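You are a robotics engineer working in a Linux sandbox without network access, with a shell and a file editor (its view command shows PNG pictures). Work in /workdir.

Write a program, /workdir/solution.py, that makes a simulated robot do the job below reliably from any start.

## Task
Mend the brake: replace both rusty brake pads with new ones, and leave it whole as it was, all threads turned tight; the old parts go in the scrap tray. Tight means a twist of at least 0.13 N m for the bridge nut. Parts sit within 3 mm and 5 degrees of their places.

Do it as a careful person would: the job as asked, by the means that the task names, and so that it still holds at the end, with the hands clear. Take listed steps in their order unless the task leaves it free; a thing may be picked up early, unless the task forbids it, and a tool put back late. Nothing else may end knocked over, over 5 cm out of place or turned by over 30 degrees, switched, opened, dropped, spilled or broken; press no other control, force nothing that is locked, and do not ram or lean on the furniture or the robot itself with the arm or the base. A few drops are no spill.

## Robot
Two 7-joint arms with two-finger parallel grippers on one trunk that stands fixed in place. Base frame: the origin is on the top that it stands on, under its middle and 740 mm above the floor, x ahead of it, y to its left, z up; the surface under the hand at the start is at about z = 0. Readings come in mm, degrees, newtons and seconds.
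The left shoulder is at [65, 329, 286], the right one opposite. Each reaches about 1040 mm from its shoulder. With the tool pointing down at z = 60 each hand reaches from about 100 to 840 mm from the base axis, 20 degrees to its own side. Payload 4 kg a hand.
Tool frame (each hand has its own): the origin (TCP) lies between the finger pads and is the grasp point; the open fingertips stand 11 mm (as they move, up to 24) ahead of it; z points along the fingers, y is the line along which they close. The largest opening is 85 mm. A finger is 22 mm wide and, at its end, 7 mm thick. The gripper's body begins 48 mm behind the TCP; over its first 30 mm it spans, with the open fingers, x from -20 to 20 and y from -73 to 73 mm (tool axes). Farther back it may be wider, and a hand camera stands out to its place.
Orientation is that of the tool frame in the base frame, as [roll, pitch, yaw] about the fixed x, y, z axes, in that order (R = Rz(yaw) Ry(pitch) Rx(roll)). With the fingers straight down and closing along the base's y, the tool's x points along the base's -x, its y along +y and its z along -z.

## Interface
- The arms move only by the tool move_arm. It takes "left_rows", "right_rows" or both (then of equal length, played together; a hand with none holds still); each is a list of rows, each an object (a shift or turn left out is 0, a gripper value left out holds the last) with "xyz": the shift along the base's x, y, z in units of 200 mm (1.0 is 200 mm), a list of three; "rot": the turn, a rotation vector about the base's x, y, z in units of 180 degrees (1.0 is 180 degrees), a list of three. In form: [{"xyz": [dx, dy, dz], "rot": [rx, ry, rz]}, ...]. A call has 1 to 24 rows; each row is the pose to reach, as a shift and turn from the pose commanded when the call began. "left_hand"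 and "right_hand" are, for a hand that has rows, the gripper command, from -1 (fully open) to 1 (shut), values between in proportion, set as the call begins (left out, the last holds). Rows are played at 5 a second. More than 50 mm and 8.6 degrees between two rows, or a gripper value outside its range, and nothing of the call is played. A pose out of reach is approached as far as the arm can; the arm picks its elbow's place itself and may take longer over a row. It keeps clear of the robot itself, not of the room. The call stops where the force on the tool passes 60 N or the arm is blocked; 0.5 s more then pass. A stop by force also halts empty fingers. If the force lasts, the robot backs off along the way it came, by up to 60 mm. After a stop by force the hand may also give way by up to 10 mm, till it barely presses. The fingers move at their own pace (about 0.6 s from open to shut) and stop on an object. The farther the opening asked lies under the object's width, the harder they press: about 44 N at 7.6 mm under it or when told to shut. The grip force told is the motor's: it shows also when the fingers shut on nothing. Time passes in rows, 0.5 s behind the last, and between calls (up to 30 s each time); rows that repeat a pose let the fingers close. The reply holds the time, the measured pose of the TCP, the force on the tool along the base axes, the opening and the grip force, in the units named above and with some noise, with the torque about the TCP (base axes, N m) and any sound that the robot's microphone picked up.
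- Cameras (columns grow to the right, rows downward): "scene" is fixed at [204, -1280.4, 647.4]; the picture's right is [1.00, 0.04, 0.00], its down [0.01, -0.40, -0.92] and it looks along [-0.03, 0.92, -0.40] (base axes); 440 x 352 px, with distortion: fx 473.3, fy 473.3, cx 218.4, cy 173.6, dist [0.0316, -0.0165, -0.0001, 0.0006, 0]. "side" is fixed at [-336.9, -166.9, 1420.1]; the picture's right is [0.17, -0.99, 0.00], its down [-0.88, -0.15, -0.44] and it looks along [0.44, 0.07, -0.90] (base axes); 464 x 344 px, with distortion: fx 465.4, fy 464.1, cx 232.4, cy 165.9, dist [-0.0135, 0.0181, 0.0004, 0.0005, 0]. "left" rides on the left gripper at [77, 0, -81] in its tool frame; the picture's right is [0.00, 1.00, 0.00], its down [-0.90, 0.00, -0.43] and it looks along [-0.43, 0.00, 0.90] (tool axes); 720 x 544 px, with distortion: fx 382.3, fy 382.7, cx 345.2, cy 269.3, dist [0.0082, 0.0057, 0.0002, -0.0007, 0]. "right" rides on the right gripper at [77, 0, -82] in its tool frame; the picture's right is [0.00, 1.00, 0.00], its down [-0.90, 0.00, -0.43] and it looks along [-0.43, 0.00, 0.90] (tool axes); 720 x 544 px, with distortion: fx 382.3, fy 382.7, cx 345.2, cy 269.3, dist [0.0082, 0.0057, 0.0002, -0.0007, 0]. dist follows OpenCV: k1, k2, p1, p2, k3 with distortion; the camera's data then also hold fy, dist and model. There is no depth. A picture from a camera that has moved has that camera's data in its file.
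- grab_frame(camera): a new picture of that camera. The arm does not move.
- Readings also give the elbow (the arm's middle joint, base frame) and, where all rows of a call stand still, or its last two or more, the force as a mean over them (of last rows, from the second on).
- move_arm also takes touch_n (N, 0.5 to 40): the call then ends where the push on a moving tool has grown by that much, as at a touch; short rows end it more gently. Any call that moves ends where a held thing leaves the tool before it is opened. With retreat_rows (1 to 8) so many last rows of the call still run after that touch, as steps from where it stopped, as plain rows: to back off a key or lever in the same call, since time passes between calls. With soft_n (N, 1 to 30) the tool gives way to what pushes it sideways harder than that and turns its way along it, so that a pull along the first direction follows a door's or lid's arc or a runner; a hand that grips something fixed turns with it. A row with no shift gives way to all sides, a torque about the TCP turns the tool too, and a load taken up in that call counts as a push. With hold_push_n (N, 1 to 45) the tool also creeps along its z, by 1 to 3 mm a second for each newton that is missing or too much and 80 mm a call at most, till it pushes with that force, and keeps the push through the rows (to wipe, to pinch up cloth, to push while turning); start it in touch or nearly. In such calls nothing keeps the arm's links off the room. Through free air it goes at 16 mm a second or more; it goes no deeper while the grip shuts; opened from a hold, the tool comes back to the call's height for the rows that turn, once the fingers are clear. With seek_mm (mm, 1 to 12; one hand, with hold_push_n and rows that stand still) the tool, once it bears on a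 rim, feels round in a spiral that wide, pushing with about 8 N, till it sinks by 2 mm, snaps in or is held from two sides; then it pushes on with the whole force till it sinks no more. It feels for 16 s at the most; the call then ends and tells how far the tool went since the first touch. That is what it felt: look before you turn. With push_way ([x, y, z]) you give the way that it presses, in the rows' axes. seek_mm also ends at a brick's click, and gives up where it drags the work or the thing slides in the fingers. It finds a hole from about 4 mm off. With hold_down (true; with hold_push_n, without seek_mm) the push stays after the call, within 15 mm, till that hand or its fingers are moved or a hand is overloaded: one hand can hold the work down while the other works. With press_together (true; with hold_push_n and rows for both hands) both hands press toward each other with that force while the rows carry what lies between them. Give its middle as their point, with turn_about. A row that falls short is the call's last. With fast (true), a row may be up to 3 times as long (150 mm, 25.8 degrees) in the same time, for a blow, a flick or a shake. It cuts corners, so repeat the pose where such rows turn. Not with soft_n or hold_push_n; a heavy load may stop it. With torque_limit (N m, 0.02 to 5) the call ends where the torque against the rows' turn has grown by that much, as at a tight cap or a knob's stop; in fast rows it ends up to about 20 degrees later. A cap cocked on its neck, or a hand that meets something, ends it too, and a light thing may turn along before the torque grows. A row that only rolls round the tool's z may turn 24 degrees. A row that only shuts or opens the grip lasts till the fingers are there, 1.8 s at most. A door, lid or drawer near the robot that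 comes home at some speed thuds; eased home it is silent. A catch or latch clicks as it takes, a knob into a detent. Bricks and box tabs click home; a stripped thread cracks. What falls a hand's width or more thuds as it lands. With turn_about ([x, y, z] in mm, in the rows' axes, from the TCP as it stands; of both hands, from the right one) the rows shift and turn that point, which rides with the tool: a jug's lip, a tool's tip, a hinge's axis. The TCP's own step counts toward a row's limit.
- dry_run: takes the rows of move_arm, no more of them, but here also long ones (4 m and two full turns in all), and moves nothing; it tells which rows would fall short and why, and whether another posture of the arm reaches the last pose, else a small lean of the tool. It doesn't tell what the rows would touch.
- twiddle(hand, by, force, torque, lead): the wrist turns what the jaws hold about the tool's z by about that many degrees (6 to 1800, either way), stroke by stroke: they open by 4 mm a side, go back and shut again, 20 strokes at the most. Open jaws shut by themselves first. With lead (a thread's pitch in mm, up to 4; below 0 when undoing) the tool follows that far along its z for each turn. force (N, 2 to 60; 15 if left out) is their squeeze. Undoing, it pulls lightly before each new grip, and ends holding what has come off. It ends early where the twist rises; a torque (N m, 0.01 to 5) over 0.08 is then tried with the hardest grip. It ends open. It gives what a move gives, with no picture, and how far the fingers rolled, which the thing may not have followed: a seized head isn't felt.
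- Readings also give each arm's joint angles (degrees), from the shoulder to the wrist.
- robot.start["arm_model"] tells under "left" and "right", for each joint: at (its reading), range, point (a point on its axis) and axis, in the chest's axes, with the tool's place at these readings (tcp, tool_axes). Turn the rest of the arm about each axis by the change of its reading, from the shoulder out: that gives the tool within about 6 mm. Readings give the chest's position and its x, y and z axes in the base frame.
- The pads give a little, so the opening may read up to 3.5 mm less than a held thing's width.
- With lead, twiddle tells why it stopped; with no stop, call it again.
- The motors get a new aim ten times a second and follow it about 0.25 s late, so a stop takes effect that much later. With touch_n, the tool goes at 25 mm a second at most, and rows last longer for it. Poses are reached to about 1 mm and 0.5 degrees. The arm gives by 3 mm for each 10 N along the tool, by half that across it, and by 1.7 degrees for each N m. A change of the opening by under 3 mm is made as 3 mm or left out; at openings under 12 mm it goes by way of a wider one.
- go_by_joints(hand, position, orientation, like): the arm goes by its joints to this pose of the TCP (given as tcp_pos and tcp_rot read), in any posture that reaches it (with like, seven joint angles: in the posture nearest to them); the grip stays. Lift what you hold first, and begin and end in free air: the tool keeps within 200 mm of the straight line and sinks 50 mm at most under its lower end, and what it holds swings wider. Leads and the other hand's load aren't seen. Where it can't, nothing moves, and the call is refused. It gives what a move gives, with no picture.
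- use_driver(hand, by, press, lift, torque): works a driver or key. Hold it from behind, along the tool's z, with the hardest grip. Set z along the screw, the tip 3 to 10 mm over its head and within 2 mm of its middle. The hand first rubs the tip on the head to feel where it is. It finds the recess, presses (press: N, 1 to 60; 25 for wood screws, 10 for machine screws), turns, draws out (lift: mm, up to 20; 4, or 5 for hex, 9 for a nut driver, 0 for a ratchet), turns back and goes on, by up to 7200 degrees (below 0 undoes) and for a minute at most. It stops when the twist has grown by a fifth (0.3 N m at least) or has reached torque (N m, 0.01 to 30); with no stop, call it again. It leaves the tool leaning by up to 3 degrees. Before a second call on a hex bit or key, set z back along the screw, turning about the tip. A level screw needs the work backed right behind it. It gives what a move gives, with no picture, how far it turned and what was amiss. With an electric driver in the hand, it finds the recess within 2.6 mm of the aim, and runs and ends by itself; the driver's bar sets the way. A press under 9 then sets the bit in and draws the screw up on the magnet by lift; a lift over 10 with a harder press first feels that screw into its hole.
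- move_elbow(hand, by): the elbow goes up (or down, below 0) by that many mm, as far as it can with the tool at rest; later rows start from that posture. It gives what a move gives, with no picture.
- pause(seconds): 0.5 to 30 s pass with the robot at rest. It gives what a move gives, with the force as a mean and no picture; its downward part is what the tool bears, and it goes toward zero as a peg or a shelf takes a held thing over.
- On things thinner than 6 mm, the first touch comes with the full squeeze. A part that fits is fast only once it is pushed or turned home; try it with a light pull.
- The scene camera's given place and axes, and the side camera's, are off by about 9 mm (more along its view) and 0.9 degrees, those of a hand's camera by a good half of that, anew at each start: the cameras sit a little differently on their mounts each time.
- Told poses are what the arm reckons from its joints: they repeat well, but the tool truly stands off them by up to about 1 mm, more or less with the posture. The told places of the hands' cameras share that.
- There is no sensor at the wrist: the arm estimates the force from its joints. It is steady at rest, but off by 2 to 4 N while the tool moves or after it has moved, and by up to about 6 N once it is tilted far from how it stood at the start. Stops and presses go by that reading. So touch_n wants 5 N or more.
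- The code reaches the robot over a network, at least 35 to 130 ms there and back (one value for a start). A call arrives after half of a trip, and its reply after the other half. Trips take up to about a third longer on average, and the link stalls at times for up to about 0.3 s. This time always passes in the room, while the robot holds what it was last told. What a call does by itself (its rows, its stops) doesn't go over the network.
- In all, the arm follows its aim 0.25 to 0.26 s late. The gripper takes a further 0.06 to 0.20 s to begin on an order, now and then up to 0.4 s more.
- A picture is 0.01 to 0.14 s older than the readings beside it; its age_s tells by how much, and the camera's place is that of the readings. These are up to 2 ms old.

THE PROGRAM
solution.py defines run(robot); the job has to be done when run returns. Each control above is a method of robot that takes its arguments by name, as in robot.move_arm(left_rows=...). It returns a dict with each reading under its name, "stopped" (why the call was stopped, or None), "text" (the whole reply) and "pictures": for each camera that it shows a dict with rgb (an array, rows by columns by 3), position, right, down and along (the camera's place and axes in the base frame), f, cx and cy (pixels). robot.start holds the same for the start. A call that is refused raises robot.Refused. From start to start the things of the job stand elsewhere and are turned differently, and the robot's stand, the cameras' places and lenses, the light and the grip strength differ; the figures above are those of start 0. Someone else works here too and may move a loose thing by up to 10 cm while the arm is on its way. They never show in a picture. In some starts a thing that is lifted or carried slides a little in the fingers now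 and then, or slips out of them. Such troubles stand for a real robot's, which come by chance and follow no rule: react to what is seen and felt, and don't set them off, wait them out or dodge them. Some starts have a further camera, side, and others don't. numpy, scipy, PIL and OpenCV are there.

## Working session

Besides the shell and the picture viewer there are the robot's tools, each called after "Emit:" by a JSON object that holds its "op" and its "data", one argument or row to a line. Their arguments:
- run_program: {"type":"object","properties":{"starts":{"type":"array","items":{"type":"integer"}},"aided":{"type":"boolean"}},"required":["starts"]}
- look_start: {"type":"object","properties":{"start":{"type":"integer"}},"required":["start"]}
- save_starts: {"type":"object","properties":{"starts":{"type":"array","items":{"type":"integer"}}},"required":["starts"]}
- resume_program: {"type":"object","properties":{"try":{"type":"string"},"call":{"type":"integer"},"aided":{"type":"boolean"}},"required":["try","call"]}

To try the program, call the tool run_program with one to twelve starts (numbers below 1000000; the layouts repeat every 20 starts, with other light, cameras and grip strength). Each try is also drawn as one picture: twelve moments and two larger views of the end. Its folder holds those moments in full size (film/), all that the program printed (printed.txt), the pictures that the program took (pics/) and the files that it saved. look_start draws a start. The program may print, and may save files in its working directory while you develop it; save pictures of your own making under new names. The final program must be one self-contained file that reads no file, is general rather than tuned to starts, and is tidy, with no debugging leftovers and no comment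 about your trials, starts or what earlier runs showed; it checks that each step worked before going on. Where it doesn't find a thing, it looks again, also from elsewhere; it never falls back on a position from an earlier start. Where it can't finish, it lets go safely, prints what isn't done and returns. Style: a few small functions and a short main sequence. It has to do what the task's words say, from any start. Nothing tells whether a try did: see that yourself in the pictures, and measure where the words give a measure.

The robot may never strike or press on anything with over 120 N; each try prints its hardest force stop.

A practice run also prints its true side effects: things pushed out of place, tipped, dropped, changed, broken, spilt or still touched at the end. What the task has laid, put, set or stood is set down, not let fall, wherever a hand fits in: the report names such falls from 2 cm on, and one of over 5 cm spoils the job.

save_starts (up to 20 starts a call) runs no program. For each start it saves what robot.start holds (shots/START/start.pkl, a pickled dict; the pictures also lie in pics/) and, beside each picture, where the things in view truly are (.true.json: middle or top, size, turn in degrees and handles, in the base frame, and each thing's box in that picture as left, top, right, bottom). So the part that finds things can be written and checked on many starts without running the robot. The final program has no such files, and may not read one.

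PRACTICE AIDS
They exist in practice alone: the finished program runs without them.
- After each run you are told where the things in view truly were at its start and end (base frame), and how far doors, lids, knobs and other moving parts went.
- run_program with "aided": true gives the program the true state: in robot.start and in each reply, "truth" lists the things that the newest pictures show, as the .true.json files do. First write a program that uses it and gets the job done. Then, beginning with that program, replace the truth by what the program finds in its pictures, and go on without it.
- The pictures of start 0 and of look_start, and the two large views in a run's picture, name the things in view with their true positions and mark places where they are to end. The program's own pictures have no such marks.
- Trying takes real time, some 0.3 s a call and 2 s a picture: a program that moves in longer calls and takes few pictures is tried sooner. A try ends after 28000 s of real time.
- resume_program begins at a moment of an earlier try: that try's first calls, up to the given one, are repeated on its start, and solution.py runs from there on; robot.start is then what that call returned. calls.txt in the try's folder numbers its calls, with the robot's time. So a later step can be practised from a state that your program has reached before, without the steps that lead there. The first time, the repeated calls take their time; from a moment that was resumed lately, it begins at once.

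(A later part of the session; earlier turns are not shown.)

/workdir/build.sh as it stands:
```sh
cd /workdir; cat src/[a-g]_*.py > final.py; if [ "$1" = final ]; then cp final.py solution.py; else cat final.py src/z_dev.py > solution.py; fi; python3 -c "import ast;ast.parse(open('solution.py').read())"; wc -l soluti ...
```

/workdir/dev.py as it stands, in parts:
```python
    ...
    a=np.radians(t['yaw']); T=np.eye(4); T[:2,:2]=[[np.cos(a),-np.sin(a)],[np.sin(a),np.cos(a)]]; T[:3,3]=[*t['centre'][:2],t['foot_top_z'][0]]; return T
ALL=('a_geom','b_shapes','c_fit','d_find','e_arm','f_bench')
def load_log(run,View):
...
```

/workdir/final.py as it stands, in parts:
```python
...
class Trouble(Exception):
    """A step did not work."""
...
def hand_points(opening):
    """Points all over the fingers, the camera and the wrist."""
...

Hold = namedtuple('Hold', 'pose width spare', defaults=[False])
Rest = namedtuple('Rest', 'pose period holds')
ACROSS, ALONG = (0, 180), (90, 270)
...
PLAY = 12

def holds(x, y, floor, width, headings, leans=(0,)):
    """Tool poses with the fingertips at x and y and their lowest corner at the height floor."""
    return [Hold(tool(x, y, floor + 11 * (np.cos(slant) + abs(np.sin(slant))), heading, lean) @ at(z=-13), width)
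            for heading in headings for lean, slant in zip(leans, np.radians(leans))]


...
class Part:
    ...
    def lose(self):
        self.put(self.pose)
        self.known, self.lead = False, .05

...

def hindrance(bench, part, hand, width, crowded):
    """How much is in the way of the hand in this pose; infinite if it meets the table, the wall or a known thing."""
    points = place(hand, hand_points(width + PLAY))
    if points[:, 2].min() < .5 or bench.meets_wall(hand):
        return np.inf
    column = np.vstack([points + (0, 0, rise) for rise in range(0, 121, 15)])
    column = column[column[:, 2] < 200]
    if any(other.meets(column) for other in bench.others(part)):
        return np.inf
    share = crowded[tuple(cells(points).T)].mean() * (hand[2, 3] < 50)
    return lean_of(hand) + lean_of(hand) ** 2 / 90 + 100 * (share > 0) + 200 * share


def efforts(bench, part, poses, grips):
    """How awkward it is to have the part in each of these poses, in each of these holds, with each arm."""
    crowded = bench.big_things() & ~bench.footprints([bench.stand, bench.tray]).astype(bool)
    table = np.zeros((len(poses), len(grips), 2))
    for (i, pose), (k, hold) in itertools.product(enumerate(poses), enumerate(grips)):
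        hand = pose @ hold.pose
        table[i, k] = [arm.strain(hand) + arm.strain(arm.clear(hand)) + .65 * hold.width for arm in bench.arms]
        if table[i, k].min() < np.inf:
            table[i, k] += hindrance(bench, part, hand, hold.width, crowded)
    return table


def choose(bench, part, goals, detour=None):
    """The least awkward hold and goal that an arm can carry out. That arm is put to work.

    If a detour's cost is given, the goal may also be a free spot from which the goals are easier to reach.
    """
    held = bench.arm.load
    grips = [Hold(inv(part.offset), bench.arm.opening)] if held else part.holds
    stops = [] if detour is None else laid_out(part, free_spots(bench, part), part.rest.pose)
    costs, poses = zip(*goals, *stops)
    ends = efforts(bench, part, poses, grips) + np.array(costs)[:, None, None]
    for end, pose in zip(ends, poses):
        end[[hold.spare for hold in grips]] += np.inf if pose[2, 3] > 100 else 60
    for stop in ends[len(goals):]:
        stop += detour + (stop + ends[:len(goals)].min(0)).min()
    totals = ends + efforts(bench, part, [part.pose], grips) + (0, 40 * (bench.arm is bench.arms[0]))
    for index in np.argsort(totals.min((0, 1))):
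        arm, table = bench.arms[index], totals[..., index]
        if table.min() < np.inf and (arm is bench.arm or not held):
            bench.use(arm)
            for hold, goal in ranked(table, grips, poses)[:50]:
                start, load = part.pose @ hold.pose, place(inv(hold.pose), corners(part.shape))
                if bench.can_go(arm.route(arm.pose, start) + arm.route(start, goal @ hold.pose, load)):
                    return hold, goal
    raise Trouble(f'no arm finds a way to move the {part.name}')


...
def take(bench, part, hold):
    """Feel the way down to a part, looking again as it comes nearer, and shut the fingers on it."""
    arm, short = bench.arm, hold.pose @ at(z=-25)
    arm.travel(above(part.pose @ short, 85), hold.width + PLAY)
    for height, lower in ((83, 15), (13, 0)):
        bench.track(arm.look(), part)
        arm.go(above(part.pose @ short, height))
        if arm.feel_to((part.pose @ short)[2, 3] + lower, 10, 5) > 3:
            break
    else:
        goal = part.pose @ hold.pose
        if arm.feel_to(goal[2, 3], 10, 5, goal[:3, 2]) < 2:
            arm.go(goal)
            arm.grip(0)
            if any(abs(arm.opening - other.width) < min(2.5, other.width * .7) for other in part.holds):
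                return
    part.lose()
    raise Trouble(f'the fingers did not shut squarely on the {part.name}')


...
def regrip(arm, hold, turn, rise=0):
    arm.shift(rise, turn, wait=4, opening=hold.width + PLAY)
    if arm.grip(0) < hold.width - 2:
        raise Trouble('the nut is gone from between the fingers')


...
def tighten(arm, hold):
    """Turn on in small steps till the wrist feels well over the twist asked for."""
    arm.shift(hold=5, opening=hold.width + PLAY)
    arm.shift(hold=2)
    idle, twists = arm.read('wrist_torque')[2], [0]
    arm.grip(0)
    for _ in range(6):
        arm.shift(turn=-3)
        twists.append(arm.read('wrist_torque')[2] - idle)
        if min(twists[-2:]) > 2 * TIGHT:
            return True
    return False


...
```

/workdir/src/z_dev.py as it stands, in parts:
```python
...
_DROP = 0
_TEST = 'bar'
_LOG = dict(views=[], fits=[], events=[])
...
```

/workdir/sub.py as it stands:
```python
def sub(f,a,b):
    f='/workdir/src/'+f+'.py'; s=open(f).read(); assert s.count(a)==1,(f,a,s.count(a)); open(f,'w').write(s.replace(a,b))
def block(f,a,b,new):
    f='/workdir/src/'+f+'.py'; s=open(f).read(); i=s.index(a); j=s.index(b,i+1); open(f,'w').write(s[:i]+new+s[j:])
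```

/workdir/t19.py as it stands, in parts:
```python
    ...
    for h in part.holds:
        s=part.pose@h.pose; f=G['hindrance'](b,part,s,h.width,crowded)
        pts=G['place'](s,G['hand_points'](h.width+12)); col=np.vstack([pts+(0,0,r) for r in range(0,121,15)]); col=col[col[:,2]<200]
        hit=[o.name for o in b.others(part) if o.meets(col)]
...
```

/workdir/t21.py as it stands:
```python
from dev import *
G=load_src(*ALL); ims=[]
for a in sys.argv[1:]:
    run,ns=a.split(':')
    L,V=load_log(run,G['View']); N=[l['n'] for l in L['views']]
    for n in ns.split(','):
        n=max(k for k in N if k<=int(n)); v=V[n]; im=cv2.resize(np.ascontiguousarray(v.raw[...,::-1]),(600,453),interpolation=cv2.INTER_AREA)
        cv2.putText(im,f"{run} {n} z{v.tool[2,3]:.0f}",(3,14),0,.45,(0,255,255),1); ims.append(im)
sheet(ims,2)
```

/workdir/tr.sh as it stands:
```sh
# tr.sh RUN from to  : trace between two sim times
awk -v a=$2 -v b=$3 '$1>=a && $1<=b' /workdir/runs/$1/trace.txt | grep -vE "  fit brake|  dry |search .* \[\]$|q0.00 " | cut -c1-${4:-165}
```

```bash
cd /workdir && sh tr.sh 022_start4 800 1010 | grep -vE "search|measure clip 0\.[0-7]" | cut -c1-140 | head -40; echo ...;  sh tr.sh 022_start4 1010 2600 | grep -E '\*\*|choose' | cut -c1-120 | head -24; echo; awk '$1>=1111 && $1<=1160' runs/022_start7/trace.txt | cut -c1-220 | head -20
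```

```text
800 #523   fit clip z90 q0.90 lead 0.40 err [-1.4  0.7 -0.2] rest1 TILT 90
805 #528 choose left clip w2 rest1>1 lean 0>40 twist -29 -135 [-167  305   10] [-310  166    8] cpu 61
807 #530   fit clip z146 q0.95 lead 0.40 err [-0.2  0.2 -0.2] rest1 TILT 90
812 #533   fit clip z77 q0.91 lead 0.40 err [-0.7  0.5 -0.2] rest1 TILT 90
818 #538   took clip 2.0 [0.2 0.1 0.5]
821 #541   load clip q0.74 [-0.1 -0.2 -0.2  0.1 -0.2  0.1] err [ 0.1  0.1 -0.6] rest1 TILT 90
828 #544   load clip q0.69 [-0.2 -0.2 -0.2 -0.  -0.1  0.1] err [ 0.9 -0.  -0.7] rest1 TILT 50
851 #560 measure clip 1.82 tilt 0 [-309  164    0] err [ 0.5 -0.   0. ] -0.5
880 #574 calibrated right [ 81.11   2.59 -88.25 -19.48 -20.07  88.26] err [ 0.  -0.3  0. ] 0.5
880 #575 choose right clip w20 rest0>0 lean 0>0 twist 66 -99 [-308  167    0] [  0   0 154] cpu 66
883 #577   fit clip z134 q0.89 lead 0.05 err [ 0.2  0.2 -0. ] 0.0
887 #580   fit clip z66 q0.89 lead 0.05 err [ 0.3 -0.2 -0. ] -0.1
894 #585   took clip 20.0 [ 2.  -0.4 -2.3]
898 #588   load clip q0.78 [-0.3  0.  -0.8 -0.   0.6  0.1] err [ 0.9 -0.7 -0.4] 0.0
900 #589 INJECTED DROP clip [-300  169  233]
901 #590   !! heard: thud
903 #591 ** the clip was dropped for the test
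919 #605 measure clip 1.88 tilt 0 [-280  170    0] err [1.2 0.7 0. ] 0.6
926 #608 choose right clip w20 rest0>0 lean 0>0 twist 51 -98 [-280  170    0] [  0   0 154] cpu 71
929 #610   fit clip z136 q0.89 lead 0.05 err [ 0.6  0.2 -0. ] 0.7
934 #613   fit clip z65 q0.87 lead 0.05 err [ 0.4 -0.  -0.1] 0.6
939 #618   took clip 20.0 [ 1.8 -1.1 -0.2]
943 #621   load clip q0.87 [ 0.3  0.2 -0.3  0.   0.5  0.1] err [ 0.6 -0.9 -0.3] 0.7
948 #623   load clip q0.86 [ 0.6 -0.   0.6 -0.  -0.  -0. ] err [0.1 0.6 0.3] 0.7
950 #625   load clip q0.88 [-0.2 -0.  -0.1 -0.   0.  -0. ] err [0.1 0.7 0.3] 0.3
956 #629 inserted clip 154.1 [ 2.2 -1.6 -0.9]
958 #632   sits clip True [0.92, 0.47, 0.53] err [ 0.6 -0.1 -0.2] 0.3
958 #632 ===== park clip cpu 74
986 #642 choose left clip w20 rest0>0 lean 0>0 twist 18 -34 [  0   0 154] [-170  300    0] cpu 75
998 #652   took clip 20.0 [0.  0.5 0.6]
1002 #654 INJECTED DROP clip [  0   0 235]
1005 #656 ** the clip was dropped for the test
...
1027 #675 choose left clip w20 rest2>2 lean 0>0 twist 16 -28 [-33   0 183] [-170  300   20] cpu 80
1059 #700 choose left clip w20 rest2>2 lean 0>40 twist -27 44 [-168  300   20] [-310  167   22] cpu 83
1066 #705 ** the clip does not lie as it did
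1095 #722 choose left clip w20 rest0>0 lean 0>0 twist -31 18 [-143  299    0] [  0   0 154] cpu 87
1114 #736 ** the clip was dropped for the test
1151 #759 choose right clip w20 rest0>0 lean 4>0 twist 83 67 [-155  298    4] [-340  240    0] cpu 92
1188 #783 choose right clip w20 rest0>0 lean 0>0 twist 67 -99 [-336  240    0] [  0   0 154] cpu 95
1196 #788 ** the clip does not lie as it did
1232 #805 choose right clip w20 rest0>0 lean 0>0 twist 62 -99 [-335  169    0] [  0   0 154] cpu 99
1251 #817 ** the clip slipped out of the fingers
1277 #835 choose right clip w20 rest0>0 lean 0>0 twist 40 -99 [-255  162    0] [  0   0 154] cpu 103
1337 #869 choose left clip w20 rest0>0 lean 0>0 twist 18 -34 [  0   0 154] [-170  300    0] cpu 106
1358 #885 ** the clip was dropped for the test
1377 #902 choose left clip w20 rest0>0 lean 0>0 twist -20 18 [-63 110   0] [  0   0 154] cpu 112
1396 #916 ** the clip was dropped for the test
1416 #933 choose left clip w20 rest0>0 lean 0>0 twist -4 18 [-68 102   0] [  0   0 154] cpu 117
1455 #964 choose left clip w20 rest0>0 lean 0>0 twist 18 -34 [  0   0 154] [-170  300    0] cpu 121
1476 #980 ** the clip was dropped for the test
1499 #997 choose left clip w20 rest0>0 lean 0>0 twist -1 18 [ 59 150   0] [  0   0 154] cpu 128
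1518 #1011 ** the clip was dropped for the test
1699 #1131 choose right clip w2 rest1>1 lean 0>40 twist -63 -110 [203 185  10] [-170  286    8] cpu 188
1702 #1133 ** the clip does not lie as it did
1896 #1278 choose right clip w2 rest1>1 lean 0>40 twist -62 -110 [210 186  10] [-170  286    8] cpu 254
1899 #1280 ** the clip does not lie as it did

1111 #684 choose right clip w2 rest1>1 lean 12>40 twist 35 18 [-124  145   11] [-200  276    8] cpu 82
1114 #686   fit clip z146 q0.50 lead 0.40 err [-1.4 -0.3 -1.5] rest1 TILT 90
1119 #689   fit clip z76 q0.89 lead 0.40 err [-1.9 -0.4 -1.5] rest1 TILT 90
1125 #694   took clip 2.4 [-0.4  1.   2.8]
1130 #698   load clip q0.81 [ 0.8 -1.9  0.6  0.   0.   0.2] err [-0.9 -0.5 -4. ] rest1 TILT 102
1134 #700   load clip q0.78 [-0.1 -0.   0.1 -0.   0.2 -0.3] err [ 2.3 -0.8 -3.3] rest1 TILT 50
1141 #705 ** the right arm did not get to [444. 249.  74.]
1158 #712 ** no arm finds a way to move the clip
```

```bash
cd /workdir && python3 - <<'E'
from sub import *
sub('b_shapes', "Hold = namedtuple('Hold', 'pose width spare', defaults=[False])\n", "")
sub('b_shapes', "def holds(x, y, floor", '''class Hold(namedtuple('Hold', 'pose width spare', defaults=[False])):
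    @property
    def opening(self):
        return self.width + (PLAY / 2 if self.spare else PLAY)


def holds(x, y, floor''')
sub('g_job', "def hindrance(bench, part, hand, width, crowded):", "def hindrance(bench, part, hand, opening, crowded):")
sub('g_job', "hand_points(width + PLAY))", "hand_points(opening))")
sub('g_job', "hindrance(bench, part, hand, hold.width, crowded)", "hindrance(bench, part, hand, hold.opening, crowded)")
sub('g_job', "85), hold.width + PLAY)", "85), hold.opening)")
sub('g_job', "wait=4, opening=hold.width + PLAY)", "wait=4, opening=hold.opening)")
sub('g_job', "hold=5, opening=hold.width + PLAY)", "hold=5, opening=hold.opening)")
sub('g_job', """    raise Trouble(f'no arm finds""", """    if not held:
        part.lose()
    raise Trouble(f'no arm finds""")
sub('z_dev', "_TEST = 'bar'", "_TEST = 'pad'")
E
sed -i "s/s,h.width,crowded/s,h.opening,crowded/; s/(h.width+12)/(h.opening)/" t19.py; python3 t19.py 022_start12:273:bridge | cut -c1-70 | grep -v "cost inf"; sh build.sh
```

```text
part [-45.23 160.31 235.41] axis [-0. -0.  1.] [array([-50., 240.]), a
22 0 dir [ 0.  0. -1.] cam [-1. -0.] cost 0.0 [np.float64(26.0), np.fl
22 0 dir [ 0.  0. -1.] cam [1. 0.] cost 0.0 [np.float64(2.0), np.float
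22 0 dir [ 0.  0. -1.] cam [-1. -0.] cost 0.0 [np.float64(28.0), np.fl
22 15 dir [ 0.3  0.  -1. ] cam [-1. -0.] cost 18.0 [np.float64(21.0), 
22 15 dir [-0.3  0.  -1. ] cam [-1. -0.] cost 17.0 [np.float64(33.0), 
22 30 dir [ 0.5  0.  -0.9] cam [-0.9 -0. ] cost 40.0 [np.float64(13.0)
22 30 dir [-0.5 -0.  -0.9] cam [-0.9 -0. ] cost 40.0 [np.float64(37.0)
22 0 dir [ 0.  0. -1.] cam [1. 0.] cost 0.0 [np.float64(2.0), np.float
22 15 dir [-0.3  0.  -1. ] cam [1. 0.] cost 17.0 [np.float64(2.0), np.
22 15 dir [ 0.3  0.  -1. ] cam [1. 0.] cost 18.0 [np.float64(2.0), np.
22 30 dir [-0.5 -0.  -0.9] cam [0.9 0. ] cost 40.0 [np.float64(1.0), n
22 30 dir [ 0.5  0.  -0.9] cam [0.9 0. ] cost 40.0 [np.float64(3.0), n
22 0 dir [ 0.  0. -1.] cam [-1. -0.] cost 0.0 [np.float64(24.0), np.fl
22 15 dir [ 0.3  0.  -1. ] cam [-1. -0.] cost 18.0 [np.float64(16.0), 
22 15 dir [-0.3  0.  -1. ] cam [-1. -0.] cost 17.0 [np.float64(30.0), 
22 30 dir [ 0.5  0.  -0.9] cam [-0.9 -0. ] cost 40.0 [np.float64(6.0),
22 30 dir [-0.5 -0.  -0.9] cam [-0.9 -0. ] cost 40.0 [np.float64(35.0)
22 0 dir [ 0.  0. -1.] cam [1. 0.] cost 0.0 [np.float64(2.0), np.float
22 15 dir [-0.3  0.  -1. ] cam [1. 0.] cost 17.0 [np.float64(2.0), np.
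22 15 dir [ 0.3  0.  -1. ] cam [1. 0.] cost 18.0 [np.float64(2.0), np.
22 30 dir [-0.5 -0.  -0.9] cam [0.9 0. ] cost 40.0 [np.float64(2.0), n
22 30 dir [ 0.5  0.  -0.9] cam [0.9 0. ] cost 40.0 [np.float64(3.0), n
22 0 dir [ 0.  0. -1.] cam [-1. -0.] cost 0.0 [np.float64(20.0), np.fl
22 15 dir [ 0.3  0.  -1. ] cam [-1. -0.] cost 18.0 [np.float64(10.0), 
22 15 dir [-0.3  0.  -1. ] cam [-1. -0.] cost 17.0 [np.float64(27.0), 
22 30 dir [ 0.5  0.  -0.9] cam [-0.9 -0. ] cost 40.0 [np.float64(6.0),
22 30 dir [-0.5 -0.  -0.9] cam [-0.9 -0. ] cost 40.0 [np.float64(32.0)
22 0 dir [ 0.  0. -1.] cam [1. 0.] cost 0.0 [np.float64(2.0), np.float
22 15 dir [-0.3  0.  -1. ] cam [1. 0.] cost 17.0 [np.float64(2.0), np.
22 15 dir [ 0.3  0.  -1. ] cam [1. 0.] cost 18.0 [np.float64(3.0), np.
22 30 dir [-0.5 -0.  -0.9] cam [0.9 0. ] cost 40.0 [np.float64(2.0), n
22 30 dir [ 0.5  0.  -0.9] cam [0.9 0. ] cost 40.0 [np.float64(3.0), n
1550 solution.py
```

Emit:
{"op": "run_program", "data": {
  "starts": [2,9,16,5],
  "aided": true
}}

```text
start 2: the program ran to its end; ended at 531 s after 333 calls; force stops 0; side effects: bk old0 was dropped, not set down; picture: runs/023_start2/film.png
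truly, at the start (base frame, mm): new brake pad middle [194.0, -163.0, 42.0], turned -84.0 degrees; new brake pad middle [250.0, -157.0, 42.0], turned -84.0 degrees; pad retainer clip middle [250.0, 100.0, 164.0], turned -90.0 degrees; black caliper bridge middle [250.0, 100.0, 162.0], turned -90.0 degrees; bridge nut middle [250.0, 147.0, 180.0], turned -90.0 degrees; bridge nut middle [250.0, 53.0, 180.0], turned -90.0 degrees; rusty brake pad middle [238.0, 100.0, 145.0], turned -90.0 degrees; rusty brake pad middle [262.0, 100.0, 145.0], turned 90.0 degrees; scrap top [260.0, 370.0, 4.0], turned -90.0 degrees; brake stand middle [255.0, 100.0, 90.0], turned -90.0 degrees; brake leaflet middle [526.0, -142.0, 133.0], turned -83.0 degrees; slotted pad block middle [222.0, -160.0, 11.0], turned -84.0 degrees; scrap tray middle [260.0, 370.0, 18.0], turned -90.0 degrees; black spin-on filter middle [600.0, 520.0, 41.0], turned -90.0 degrees
truly, at the end (base frame, mm): new brake pad middle [194.0, -163.0, 42.0], turned -84.0 degrees; new brake pad middle [250.0, -157.0, 42.0], turned -84.0 degrees; pad retainer clip middle [550.0, 260.0, 10.0], turned -90.0 degrees; black caliper bridge middle [488.0, 233.0, 6.0], turned -90.0 degrees; bridge nut middle [430.0, 181.0, 12.0], turned 121.0 degrees; bridge nut middle [418.0, 252.0, 12.0], turned -30.0 degrees; rusty brake pad middle [170.0, 267.0, 7.0], turned -165.0 degrees; rusty brake pad middle [260.0, 100.0, 145.0], turned 89.0 degrees; scrap top [261.0, 370.0, 4.0], turned -89.0 degrees; brake stand middle [254.0, 100.0, 90.0], turned -90.0 degrees; scrap tray middle [261.0, 370.0, 18.0], turned -89.0 degrees; slotted pad block middle [222.0, -160.0, 11.0], turned -84.0 degrees
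scrap@403+128 FAIL

start 9: the program ran to its end; ended at 602 s after 385 calls; force stops 0; side effects: none; picture: runs/023_start9/film.png
truly, at the start (base frame, mm): new brake pad middle [432.0, -297.0, 42.0], turned -61.0 degrees; new brake pad middle [481.0, -270.0, 42.0], turned -61.0 degrees; pad retainer clip middle [318.0, -106.0, 164.0], turned -45.0 degrees; black caliper bridge middle [318.0, -106.0, 162.0], turned -45.0 degrees; bridge nut middle [285.0, -73.0, 180.0], turned -45.0 degrees; bridge nut middle [351.0, -139.0, 180.0], turned -45.0 degrees; rusty brake pad middle [310.0, -114.0, 145.0], turned -45.0 degrees; rusty brake pad middle [326.0, -98.0, 145.0], turned 135.0 degrees; scrap top [134.0, 92.0, 4.0], turned -45.0 degrees; brake stand middle [322.0, -102.0, 90.0], turned -45.0 degrees
truly, at the end (base frame, mm): new brake pad middle [432.0, -297.0, 42.0], turned -61.0 degrees; new brake pad middle [481.0, -270.0, 42.0], turned -61.0 degrees; pad retainer clip middle [317.0, -106.0, 164.0], turned -45.0 degrees; black caliper bridge middle [317.0, -106.0, 162.0], turned -45.0 degrees; bridge nut middle [397.0, 69.0, 12.0], turned 105.0 degrees; bridge nut middle [472.0, 64.0, 12.0], turned 105.0 degrees; rusty brake pad middle [309.0, -114.0, 145.0], turned -45.0 degrees; rusty brake pad middle [325.0, -98.0, 145.0], turned 135.0 degrees; scrap top [134.0, 92.0, 4.0], turned -45.0 degrees; brake stand middle [320.0, -103.0, 90.0], turned -45.0 degrees; scrap tray middle [134.0, 92.0, 18.0], turned -45.0 degrees; slotted pad block middle [457.0, -283.0, 11.0], turned -61.0 degrees
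find@444+158 FAIL

start 16: the program ran to its end; ended at 1230 s after 777 calls; force stops 0; side effects: bk old1 was dropped, not set down; picture: runs/023_start16/film.png
truly, at the start (base frame, mm): new brake pad middle [261.0, -297.0, 42.0], turned -105.0 degrees; new brake pad middle [316.0, -311.0, 42.0], turned -105.0 degrees; pad retainer clip middle [200.0, -50.0, 164.0], turned -90.0 degrees; black caliper bridge middle [200.0, -50.0, 162.0], turned -90.0 degrees; bridge nut middle [200.0, -3.0, 180.0], turned -90.0 degrees; bridge nut middle [200.0, -97.0, 180.0], turned -90.0 degrees; rusty brake pad middle [188.0, -50.0, 145.0], turned -90.0 degrees; rusty brake pad middle [212.0, -50.0, 145.0], turned 90.0 degrees; scrap top [210.0, 220.0, 4.0], turned -90.0 degrees; brake leaflet middle [480.0, -409.0, 133.0], turned -92.0 degrees; slotted pad block middle [289.0, -304.0, 11.0], turned -105.0 degrees; brake stand middle [205.0, -50.0, 90.0], turned -90.0 degrees
truly, at the end (base frame, mm): new brake pad middle [211.0, -51.0, 145.0], turned 90.0 degrees; new brake pad middle [187.0, -51.0, 145.0], turned -90.0 degrees; pad retainer clip middle [500.0, 85.0, 10.0], turned -90.0 degrees; black caliper bridge middle [439.0, 67.0, 6.0], turned -90.0 degrees; bridge nut middle [380.0, 18.0, 12.0], turned 59.0 degrees; bridge nut middle [371.0, 98.0, 12.0], turned 60.0 degrees; rusty brake pad middle [431.0, 217.0, 7.0], turned -75.0 degrees; rusty brake pad middle [221.0, 232.0, 11.0], turned -64.0 degrees; scrap top [212.0, 238.0, 4.0], turned -89.0 degrees; brake stand middle [204.0, -51.0, 90.0], turned -90.0 degrees; slotted pad block middle [288.0, -304.0, 11.0], turned -105.0 degrees; scrap tray middle [212.0, 238.0, 18.0],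 turned -89.0 degrees
scrap@414+81 scrap@531+252 scrap@783+76 scrap@941+45 mount@986+82 mount@1068+162

start 5: the program ran to its end; ended at 714 s after 375 calls; force stops 0; side effects: bk old0 was dropped, not set down; picture: runs/023_start5/film.png
truly, at the start (base frame, mm): new brake pad middle [294.0, -207.0, 42.0], turned -67.0 degrees; new brake pad middle [346.0, -185.0, 42.0], turned -67.0 degrees; pad retainer clip middle [250.0, 50.0, 164.0], turned -90.0 degrees; black caliper bridge middle [250.0, 50.0, 162.0], turned -90.0 degrees; bridge nut middle [250.0, 97.0, 180.0], turned -90.0 degrees; bridge nut middle [250.0, 3.0, 180.0], turned -90.0 degrees; rusty brake pad middle [238.0, 50.0, 145.0], turned -90.0 degrees; rusty brake pad middle [262.0, 50.0, 145.0], turned 90.0 degrees; scrap top [260.0, 320.0, 4.0], turned -90.0 degrees; brake stand middle [255.0, 50.0, 90.0], turned -90.0 degrees; slotted pad block middle [320.0, -196.0, 11.0], turned -67.0 degrees; scrap tray middle [260.0, 320.0, 18.0], turned -90.0 degrees
truly, at the end (base frame, mm): new brake pad middle [294.0, -207.0, 42.0], turned -67.0 degrees; new brake pad middle [346.0, -185.0, 42.0], turned -67.0 degrees; pad retainer clip middle [549.0, 96.0, 10.0], turned -91.0 degrees; black caliper bridge middle [489.0, 60.0, 6.0], turned -90.0 degrees; bridge nut middle [431.0, 119.0, 12.0], turned 0.0 degrees; bridge nut middle [420.0, 199.0, 12.0], turned 120.0 degrees; rusty brake pad middle [190.0, 159.0, 15.0], turned -76.0 degrees; rusty brake pad middle [261.0, 49.0, 145.0], turned 90.0 degrees; scrap top [260.0, 320.0, 4.0], turned -90.0 degrees; brake stand middle [254.0, 49.0, 90.0], turned -90.0 degrees; scrap tray middle [260.0, 320.0, 18.0], turned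 -90.0 degrees; slotted pad block middle [320.0, -196.0, 11.0], turned -67.0 degrees
scrap@412+302 FAIL
```

```bash
cd /workdir; F='\*\*|INJ|measure|choose|!!|=====|MOVED' ; for s in "2 400 540" "9 170 610" "5 410 720"; do echo "--- $s"; sh tr.sh 023_start$s | grep -E "$F" | grep -v "dropped for the test" | cut -c1-135 | head -22; done; echo --- 16; sh tr.sh 023_start16 530 1230 | grep -E '\*\*|INJ|choose|MOVED|=====' | grep -v "for the test" | cut -c1-135
```

```text
--- 2 400 540
403 #216 ===== scrap rusty pad cpu 15
412 #219 choose left rusty pad w5 rest0>0 lean 15>15 twist -28 54 [  0 -12 111] [-305   34    4] cpu 18
430 #233 INJECTED DROP rusty pad [-71  -5 235]
431 #234   !! heard: thud
442 #249 measure rusty pad 1.82 tilt 5 [-200  -89    5] err [-1.6  0.7  1.5] rest2 TILT 90
442 #249 ** no arm finds a way to move the rusty pad
457 #263 measure rusty pad 1.84 tilt 5 [-200  -89    5] err [-1.7  1.   1. ] rest2 TILT 90
457 #263 ** no arm finds a way to move the rusty pad
472 #277 measure rusty pad 1.76 tilt 5 [-201  -89    5] err [-1.6  1.4  0.6] rest2 TILT 90
472 #277 ** no arm finds a way to move the rusty pad
487 #291 measure rusty pad 1.83 tilt 5 [-200  -89    5] err [-2.   1.1  1.3] rest2 TILT 90
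487 #291 ** no arm finds a way to move the rusty pad
501 #305 measure rusty pad 1.81 tilt 5 [-200  -89    5] err [-2.1  1.2  0.9] rest2 TILT 90
501 #305 ** no arm finds a way to move the rusty pad
516 #319 measure rusty pad 1.84 tilt 5 [-201  -89    5] err [-2.   1.4  1. ] rest2 TILT 90
516 #319 ** no arm finds a way to move the rusty pad
531 #333 measure rusty pad 1.73 tilt 5 [-200  -89    6] err [-1.4  0.7  2.1] rest2 TILT 90
531 #333 ** no arm finds a way to move the rusty pad
--- 9 170 610
173 #82 ** the bridge nut does not lie as it did
198 #96 measure bridge nut 0.59 tilt 0 [-479  336    9] err [-177.2  389.1   -3.4] rest1
203 #102 measure bridge nut 0.55 tilt 0 [-481  336    9] err [-176.1  390.7   -3.4] rest1
209 #108 measure bridge nut 0.55 tilt 0 [-456  323    9] err [-175.7  386.9   -3.4] rest1
219 #117 measure bridge nut 0.94 tilt 0 [-65 180   0] err [ 2.5 -2.   0. ] 4.9
223 #123 measure bridge nut 0.48 tilt 0 [-72  -3 154] err [-84.8  81.3 -14. ] 26.5
232 #132 measure bridge nut 0.56 tilt 0 [-480  337    9] err [-177.2  389.8   -3.4] rest1
241 #141 measure bridge nut 0.54 tilt 0 [ 71  10 163] err [ 15.9 -19.3 -17.4] rest1
252 #150 measure bridge nut 0.50 tilt 0 [-456  321    9] err [-177.5  384.9   -3.4] rest1
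263 #159 measure bridge nut 0.38 tilt 0 [ 2 46 16] err [ -52.7 -135.9    4.1] rest1
269 #165 measure bridge nut 0.71 tilt 0 [ 73  12 163] err [ 19.6 -19.1 -17.4] rest1
279 #174 measure bridge nut 0.60 tilt 0 [-481  337    9] err [-178.3  391.2   -3.4] rest1
283 #180 measure bridge nut 0.54 tilt 0 [-97 -62   7] err [-144.6   57.8 -160.5] 4.5
292 #194 measure bridge nut 0.26 tilt 0 [-427 -236    9] err [-537.1  -45.5   -3.4] rest1
292 #194 ===== remove_nut bridge nut cpu 32
416 #243 choose left bridge nut w17 rest0>0 lean 0>0 twist 98 -11 [ 47   1 236] [-10 230   0] cpu 33
428 #251 ===== find new pad cpu 34
444 #264 measure new pad 1.36 tilt 0 [232  -1   8] err [-0.2 -1.1  0. ] -0.5
444 #264 ===== find new pad cpu 36
468 #278 measure new pad 0.00 tilt 0 [219 -55   0] err [ 0.9 -3.  -8.2] 61.0
602 #385 ** the new pad is nowhere to be seen
--- 5 410 720
412 #214 ===== scrap rusty pad cpu 17
422 #217 choose left rusty pad w24 rest0>0 lean 15>15 twist 48 -4 [  0 -12 111] [-306   30    4] cpu 20
439 #231 INJECTED DROP rusty pad [-88  -2 235]
440 #232   !! heard: thud
452 #247 measure rusty pad 1.32 tilt 29 [-120  -28   17] err [0.4 1.5 5. ] rest1 TILT 87
469 #250 choose left rusty pad w24 rest1>1 lean 52>40 twist 18 7 [-120  -28   17] [-236   64   11] cpu 34
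472 #252 ** the rusty pad does not lie as it did
490 #266 measure rusty pad 1.28 tilt 30 [-119  -28   18] err [0.3 0.8 6.2] rest1 TILT 87
507 #269 choose left rusty pad w24 rest1>1 lean 53>40 twist 17 7 [-119  -28   18] [-236   64   11] cpu 49
510 #271 ** the rusty pad does not lie as it did
528 #285 measure rusty pad 1.31 tilt 30 [-119  -27   21] err [0.9 0.5 8.7] rest1 TILT 87
545 #288 choose left rusty pad w24 rest1>1 lean 52>40 twist 17 7 [-119  -27   21] [-236   64   11] cpu 64
548 #290 ** the rusty pad does not lie as it did
566 #304 measure rusty pad 1.28 tilt 29 [-120  -28   18] err [0.2 1.1 6. ] rest1 TILT 87
581 #307 choose left rusty pad w24 rest1>1 lean 52>40 twist 18 7 [-120  -28   18] [-236   64   11] cpu 77
584 #309 ** the rusty pad does not lie as it did
602 #323 measure rusty pad 1.31 tilt 30 [-120  -28   17] err [0.4 1.2 5.5] rest1 TILT 87
619 #326 choose left rusty pad w24 rest1>1 lean 53>40 twist 18 7 [-120  -28   17] [-236   64   11] cpu 93
622 #328 ** the rusty pad does not lie as it did
640 #342 measure rusty pad 1.17 tilt 0 [-120  -27   14] err [ 1.5  0.3 -0.5] rest1 TILT 87
658 #351 measure rusty pad 1.30 tilt 29 [-118  -28   21] err [0.3 0.3 7.1] rest1 TILT 87
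672 #354 choose left rusty pad w24 rest1>1 lean 49>40 twist 17 -3 [-118  -28   21] [-306   63   11] cpu 117
--- 16
531 #304 ===== scrap rusty pad cpu 33
540 #307 choose left rusty pad w5 rest0>0 lean 15>15 twist -15 -37 [  0 -12 111] [-243   33    5] cpu 36
560 #321 INJECTED DROP rusty pad [-43  -5 235]
560 #322 MOVED scrap tray [210.0, 227.0, 18.0] [212.0, 237.0, 18.0] -89.0
573 #337 ** no arm finds a way to move the rusty pad
588 #351 ** no arm finds a way to move the rusty pad
602 #365 ** no arm finds a way to move the rusty pad
617 #379 ** no arm finds a way to move the rusty pad
662 #410 choose right rusty pad w24 rest1>1 lean 27>20 twist 31 95 [-152   -1   11] [-243  -43   12] cpu 60
684 #425 ** the scrap tray does not lie as it did
703 #432 choose right rusty pad w24 rest1>1 lean 0>18 twist 36 -114 [-179  150  416] [-281  207    7] cpu 63
756 #460 choose left rusty pad w24 rest1>1 lean 20>20 twist -38 28 [-280  207    7] [-254   70   11] cpu 67
783 #481 ===== scrap rusty pad cpu 70
790 #484 choose left rusty pad w24 rest0>0 lean 15>15 twist 58 14 [  0  12 111] [-323   37    4] cpu 73
808 #498 INJECTED DROP rusty pad [-139   19  235]
832 #517 choose left rusty pad w24 rest2>2 lean 20>20 twist 5 27 [-488   45    7] [-252  -43   12] cpu 77
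859 #538 ===== mount rusty pad cpu 79
869 #543 choose left rusty pad w24 rest2>0 lean 50>40 twist 18 92 [-253  -41   12] [-250  180    0] cpu 81
908 #567 choose left rusty pad w24 rest0>0 lean 0>0 twist 52 -112 [-253  184    0] [  0  12 111] cpu 85
941 #592 ===== scrap rusty pad cpu 87
952 #595 choose left rusty pad w5 rest0>0 lean 15>15 twist -18 -31 [  0  12 111] [-251   -9    4] cpu 90
971 #609 INJECTED DROP rusty pad [-83   5 235]
986 #625 ===== mount new pad cpu 93
995 #628 choose left new pad w5 rest0>0 lean 15>15 twist -41 -22 [261 117   8] [  0 -12 111] cpu 96
1012 #640 INJECTED DROP new pad [260 117 154]
1037 #659 choose left new pad w5 rest0>0 lean 15>15 twist -40 -22 [260 118   8] [  0 -12 111] cpu 101
1068 #683 ===== mount new pad cpu 102
1074 #686 choose left new pad w5 rest0>0 lean 15>15 twist 143 -18 [246  63   8] [  0  12 111] cpu 105
1091 #698 INJECTED DROP new pad [246  63 114]
1142 #723 choose right new pad w24 rest2>0 lean 20>70 twist -32 44 [150 103   7] [-350  170    0] cpu 110
1146 #727 MOVED brake leaflet [480.0, -409.0, 133.0] [494.0, -408.0, 133.0] -94.0
1149 #728 MOVED brake leaflet [494.0, -408.0, 133.0] [499.0, -408.0, 133.0] -95.0
1152 #732 MOVED brake leaflet [503.0, -408.0, 133.0] [508.0, -408.0, 133.0] -97.0
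1197 #753 choose left new pad w24 rest0>0 lean 0>0 twist -83 68 [-348  170    0] [  0  12 111] cpu 114
```

```bash
cd /workdir && sh tr.sh 023_start9 160 175 | cut -c1-150; sh tr.sh 023_start9 428 500 | cut -c1-150; python3 t21.py 023_start9:82,270,275,278
```

```text
163 #73   load bridge nut q0.38 [ 0.  0.  0.  0.  0. -0.] err [-0.5 -0.9  0.9] 0.4
163 #74 choose left bridge nut w17 rest0>0 lean 0>0 twist 104 -7 [-47   0 236] [-70 180   0] cpu 4
167 #76   load bridge nut q0.40 [ 0.  0.  0.  0.  0. -0.] err [-0.7  0.1 -0.3] -0.1
173 #82   fit bridge nut z78 q0.24 lead 0.05 err [-1.1  0.9  0. ] -0.1
173 #82 ** the bridge nut does not lie as it did
428 #251   fit bridge nut z78 q0.34 lead 0.40 err [ 1.4 -0.5  0. ] 6.7
428 #251 ===== find new pad cpu 34
437 #256   search new pad at [ 92  53 401] [(1.42, '[-0.5 -0.2 -8.2] -0.5'), (1.31, '[-7.  -7.5 -7.9] -180.0')]
444 #264 measure new pad 1.36 tilt 0 [232  -1   8] err [-0.2 -1.1  0. ] -0.5
444 #264 ===== find new pad cpu 36
458 #269   search new pad at [ 92  55 400] [(1.51, '[ 0.9 -3.  -8.2] -0.4'), (1.24, '[ -4.1 -12.5  -7.6] -179.8')]
468 #278 measure new pad 0.00 tilt 0 [219 -55   0] err [ 0.9 -3.  -8.2] 61.0
479 #290   search new pad at [ 31  39 400] [(1.32, '[-0.8 -6.1 -7.9] -0.2'), (0.72, '[ -8.6 -10.   -8.1] 180.0')]
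493 #300   search new pad at [ 91  54 290] [(1.44, '[ 2.7 -6.2 -6.7] -0.9'), (1.35, '[-6.4 -8.7 -8.1] -180.0')]
```

View /workdir/v/o.png

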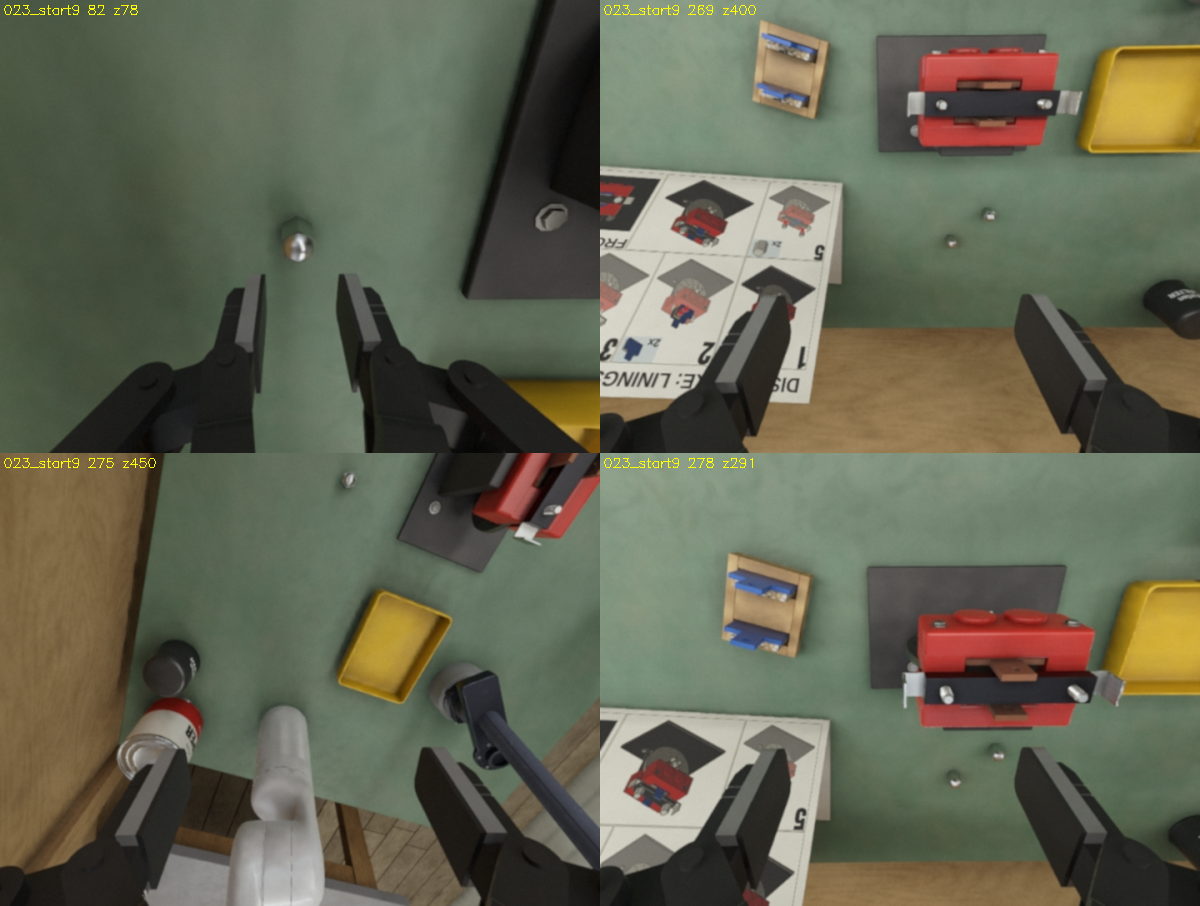

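```bash
cd /workdir && awk '$1>=456 && $1<=470' runs/023_start9/trace.txt | cut -c1-260; python3 t21.py 023_start5:244,247,252 023_start2:249
```

```text
458 #269   search new pad at [ 92  55 400] [(1.51, '[ 0.9 -3.  -8.2] -0.4'), (1.24, '[ -4.1 -12.5  -7.6] -179.8')]
458 #270   dry left hand would fall short: row 4 (row 4: joint 6, 7 at its end (1 is at the shoulder); short by 8.0 mm and 70.0 degrees; another posture of the arm reaches the last pose)
458 #271   dry left hand would fall short: row 4 (row 4: joint 6, 7 at its end (1 is at the shoulder); short by 4.0 mm and 54.0 degrees; another posture of the arm reaches the last pose)
458 #272   dry left hand would fall short: row 4 (row 4: joint 6, 7 at its end (1 is at the shoulder); short by 4.0 mm and 44.0 degrees; another posture of the arm reaches the last pose)
458 #273   dry left hand would fall short: row 4 (row 4: joint 6, 7 at its end (1 is at the shoulder); short by 7.0 mm and 34.0 degrees; another posture of the arm reaches the last pose)
468 #278 measure new pad 0.00 tilt 0 [219 -55   0] err [ 0.9 -3.  -8.2] 61.0
```

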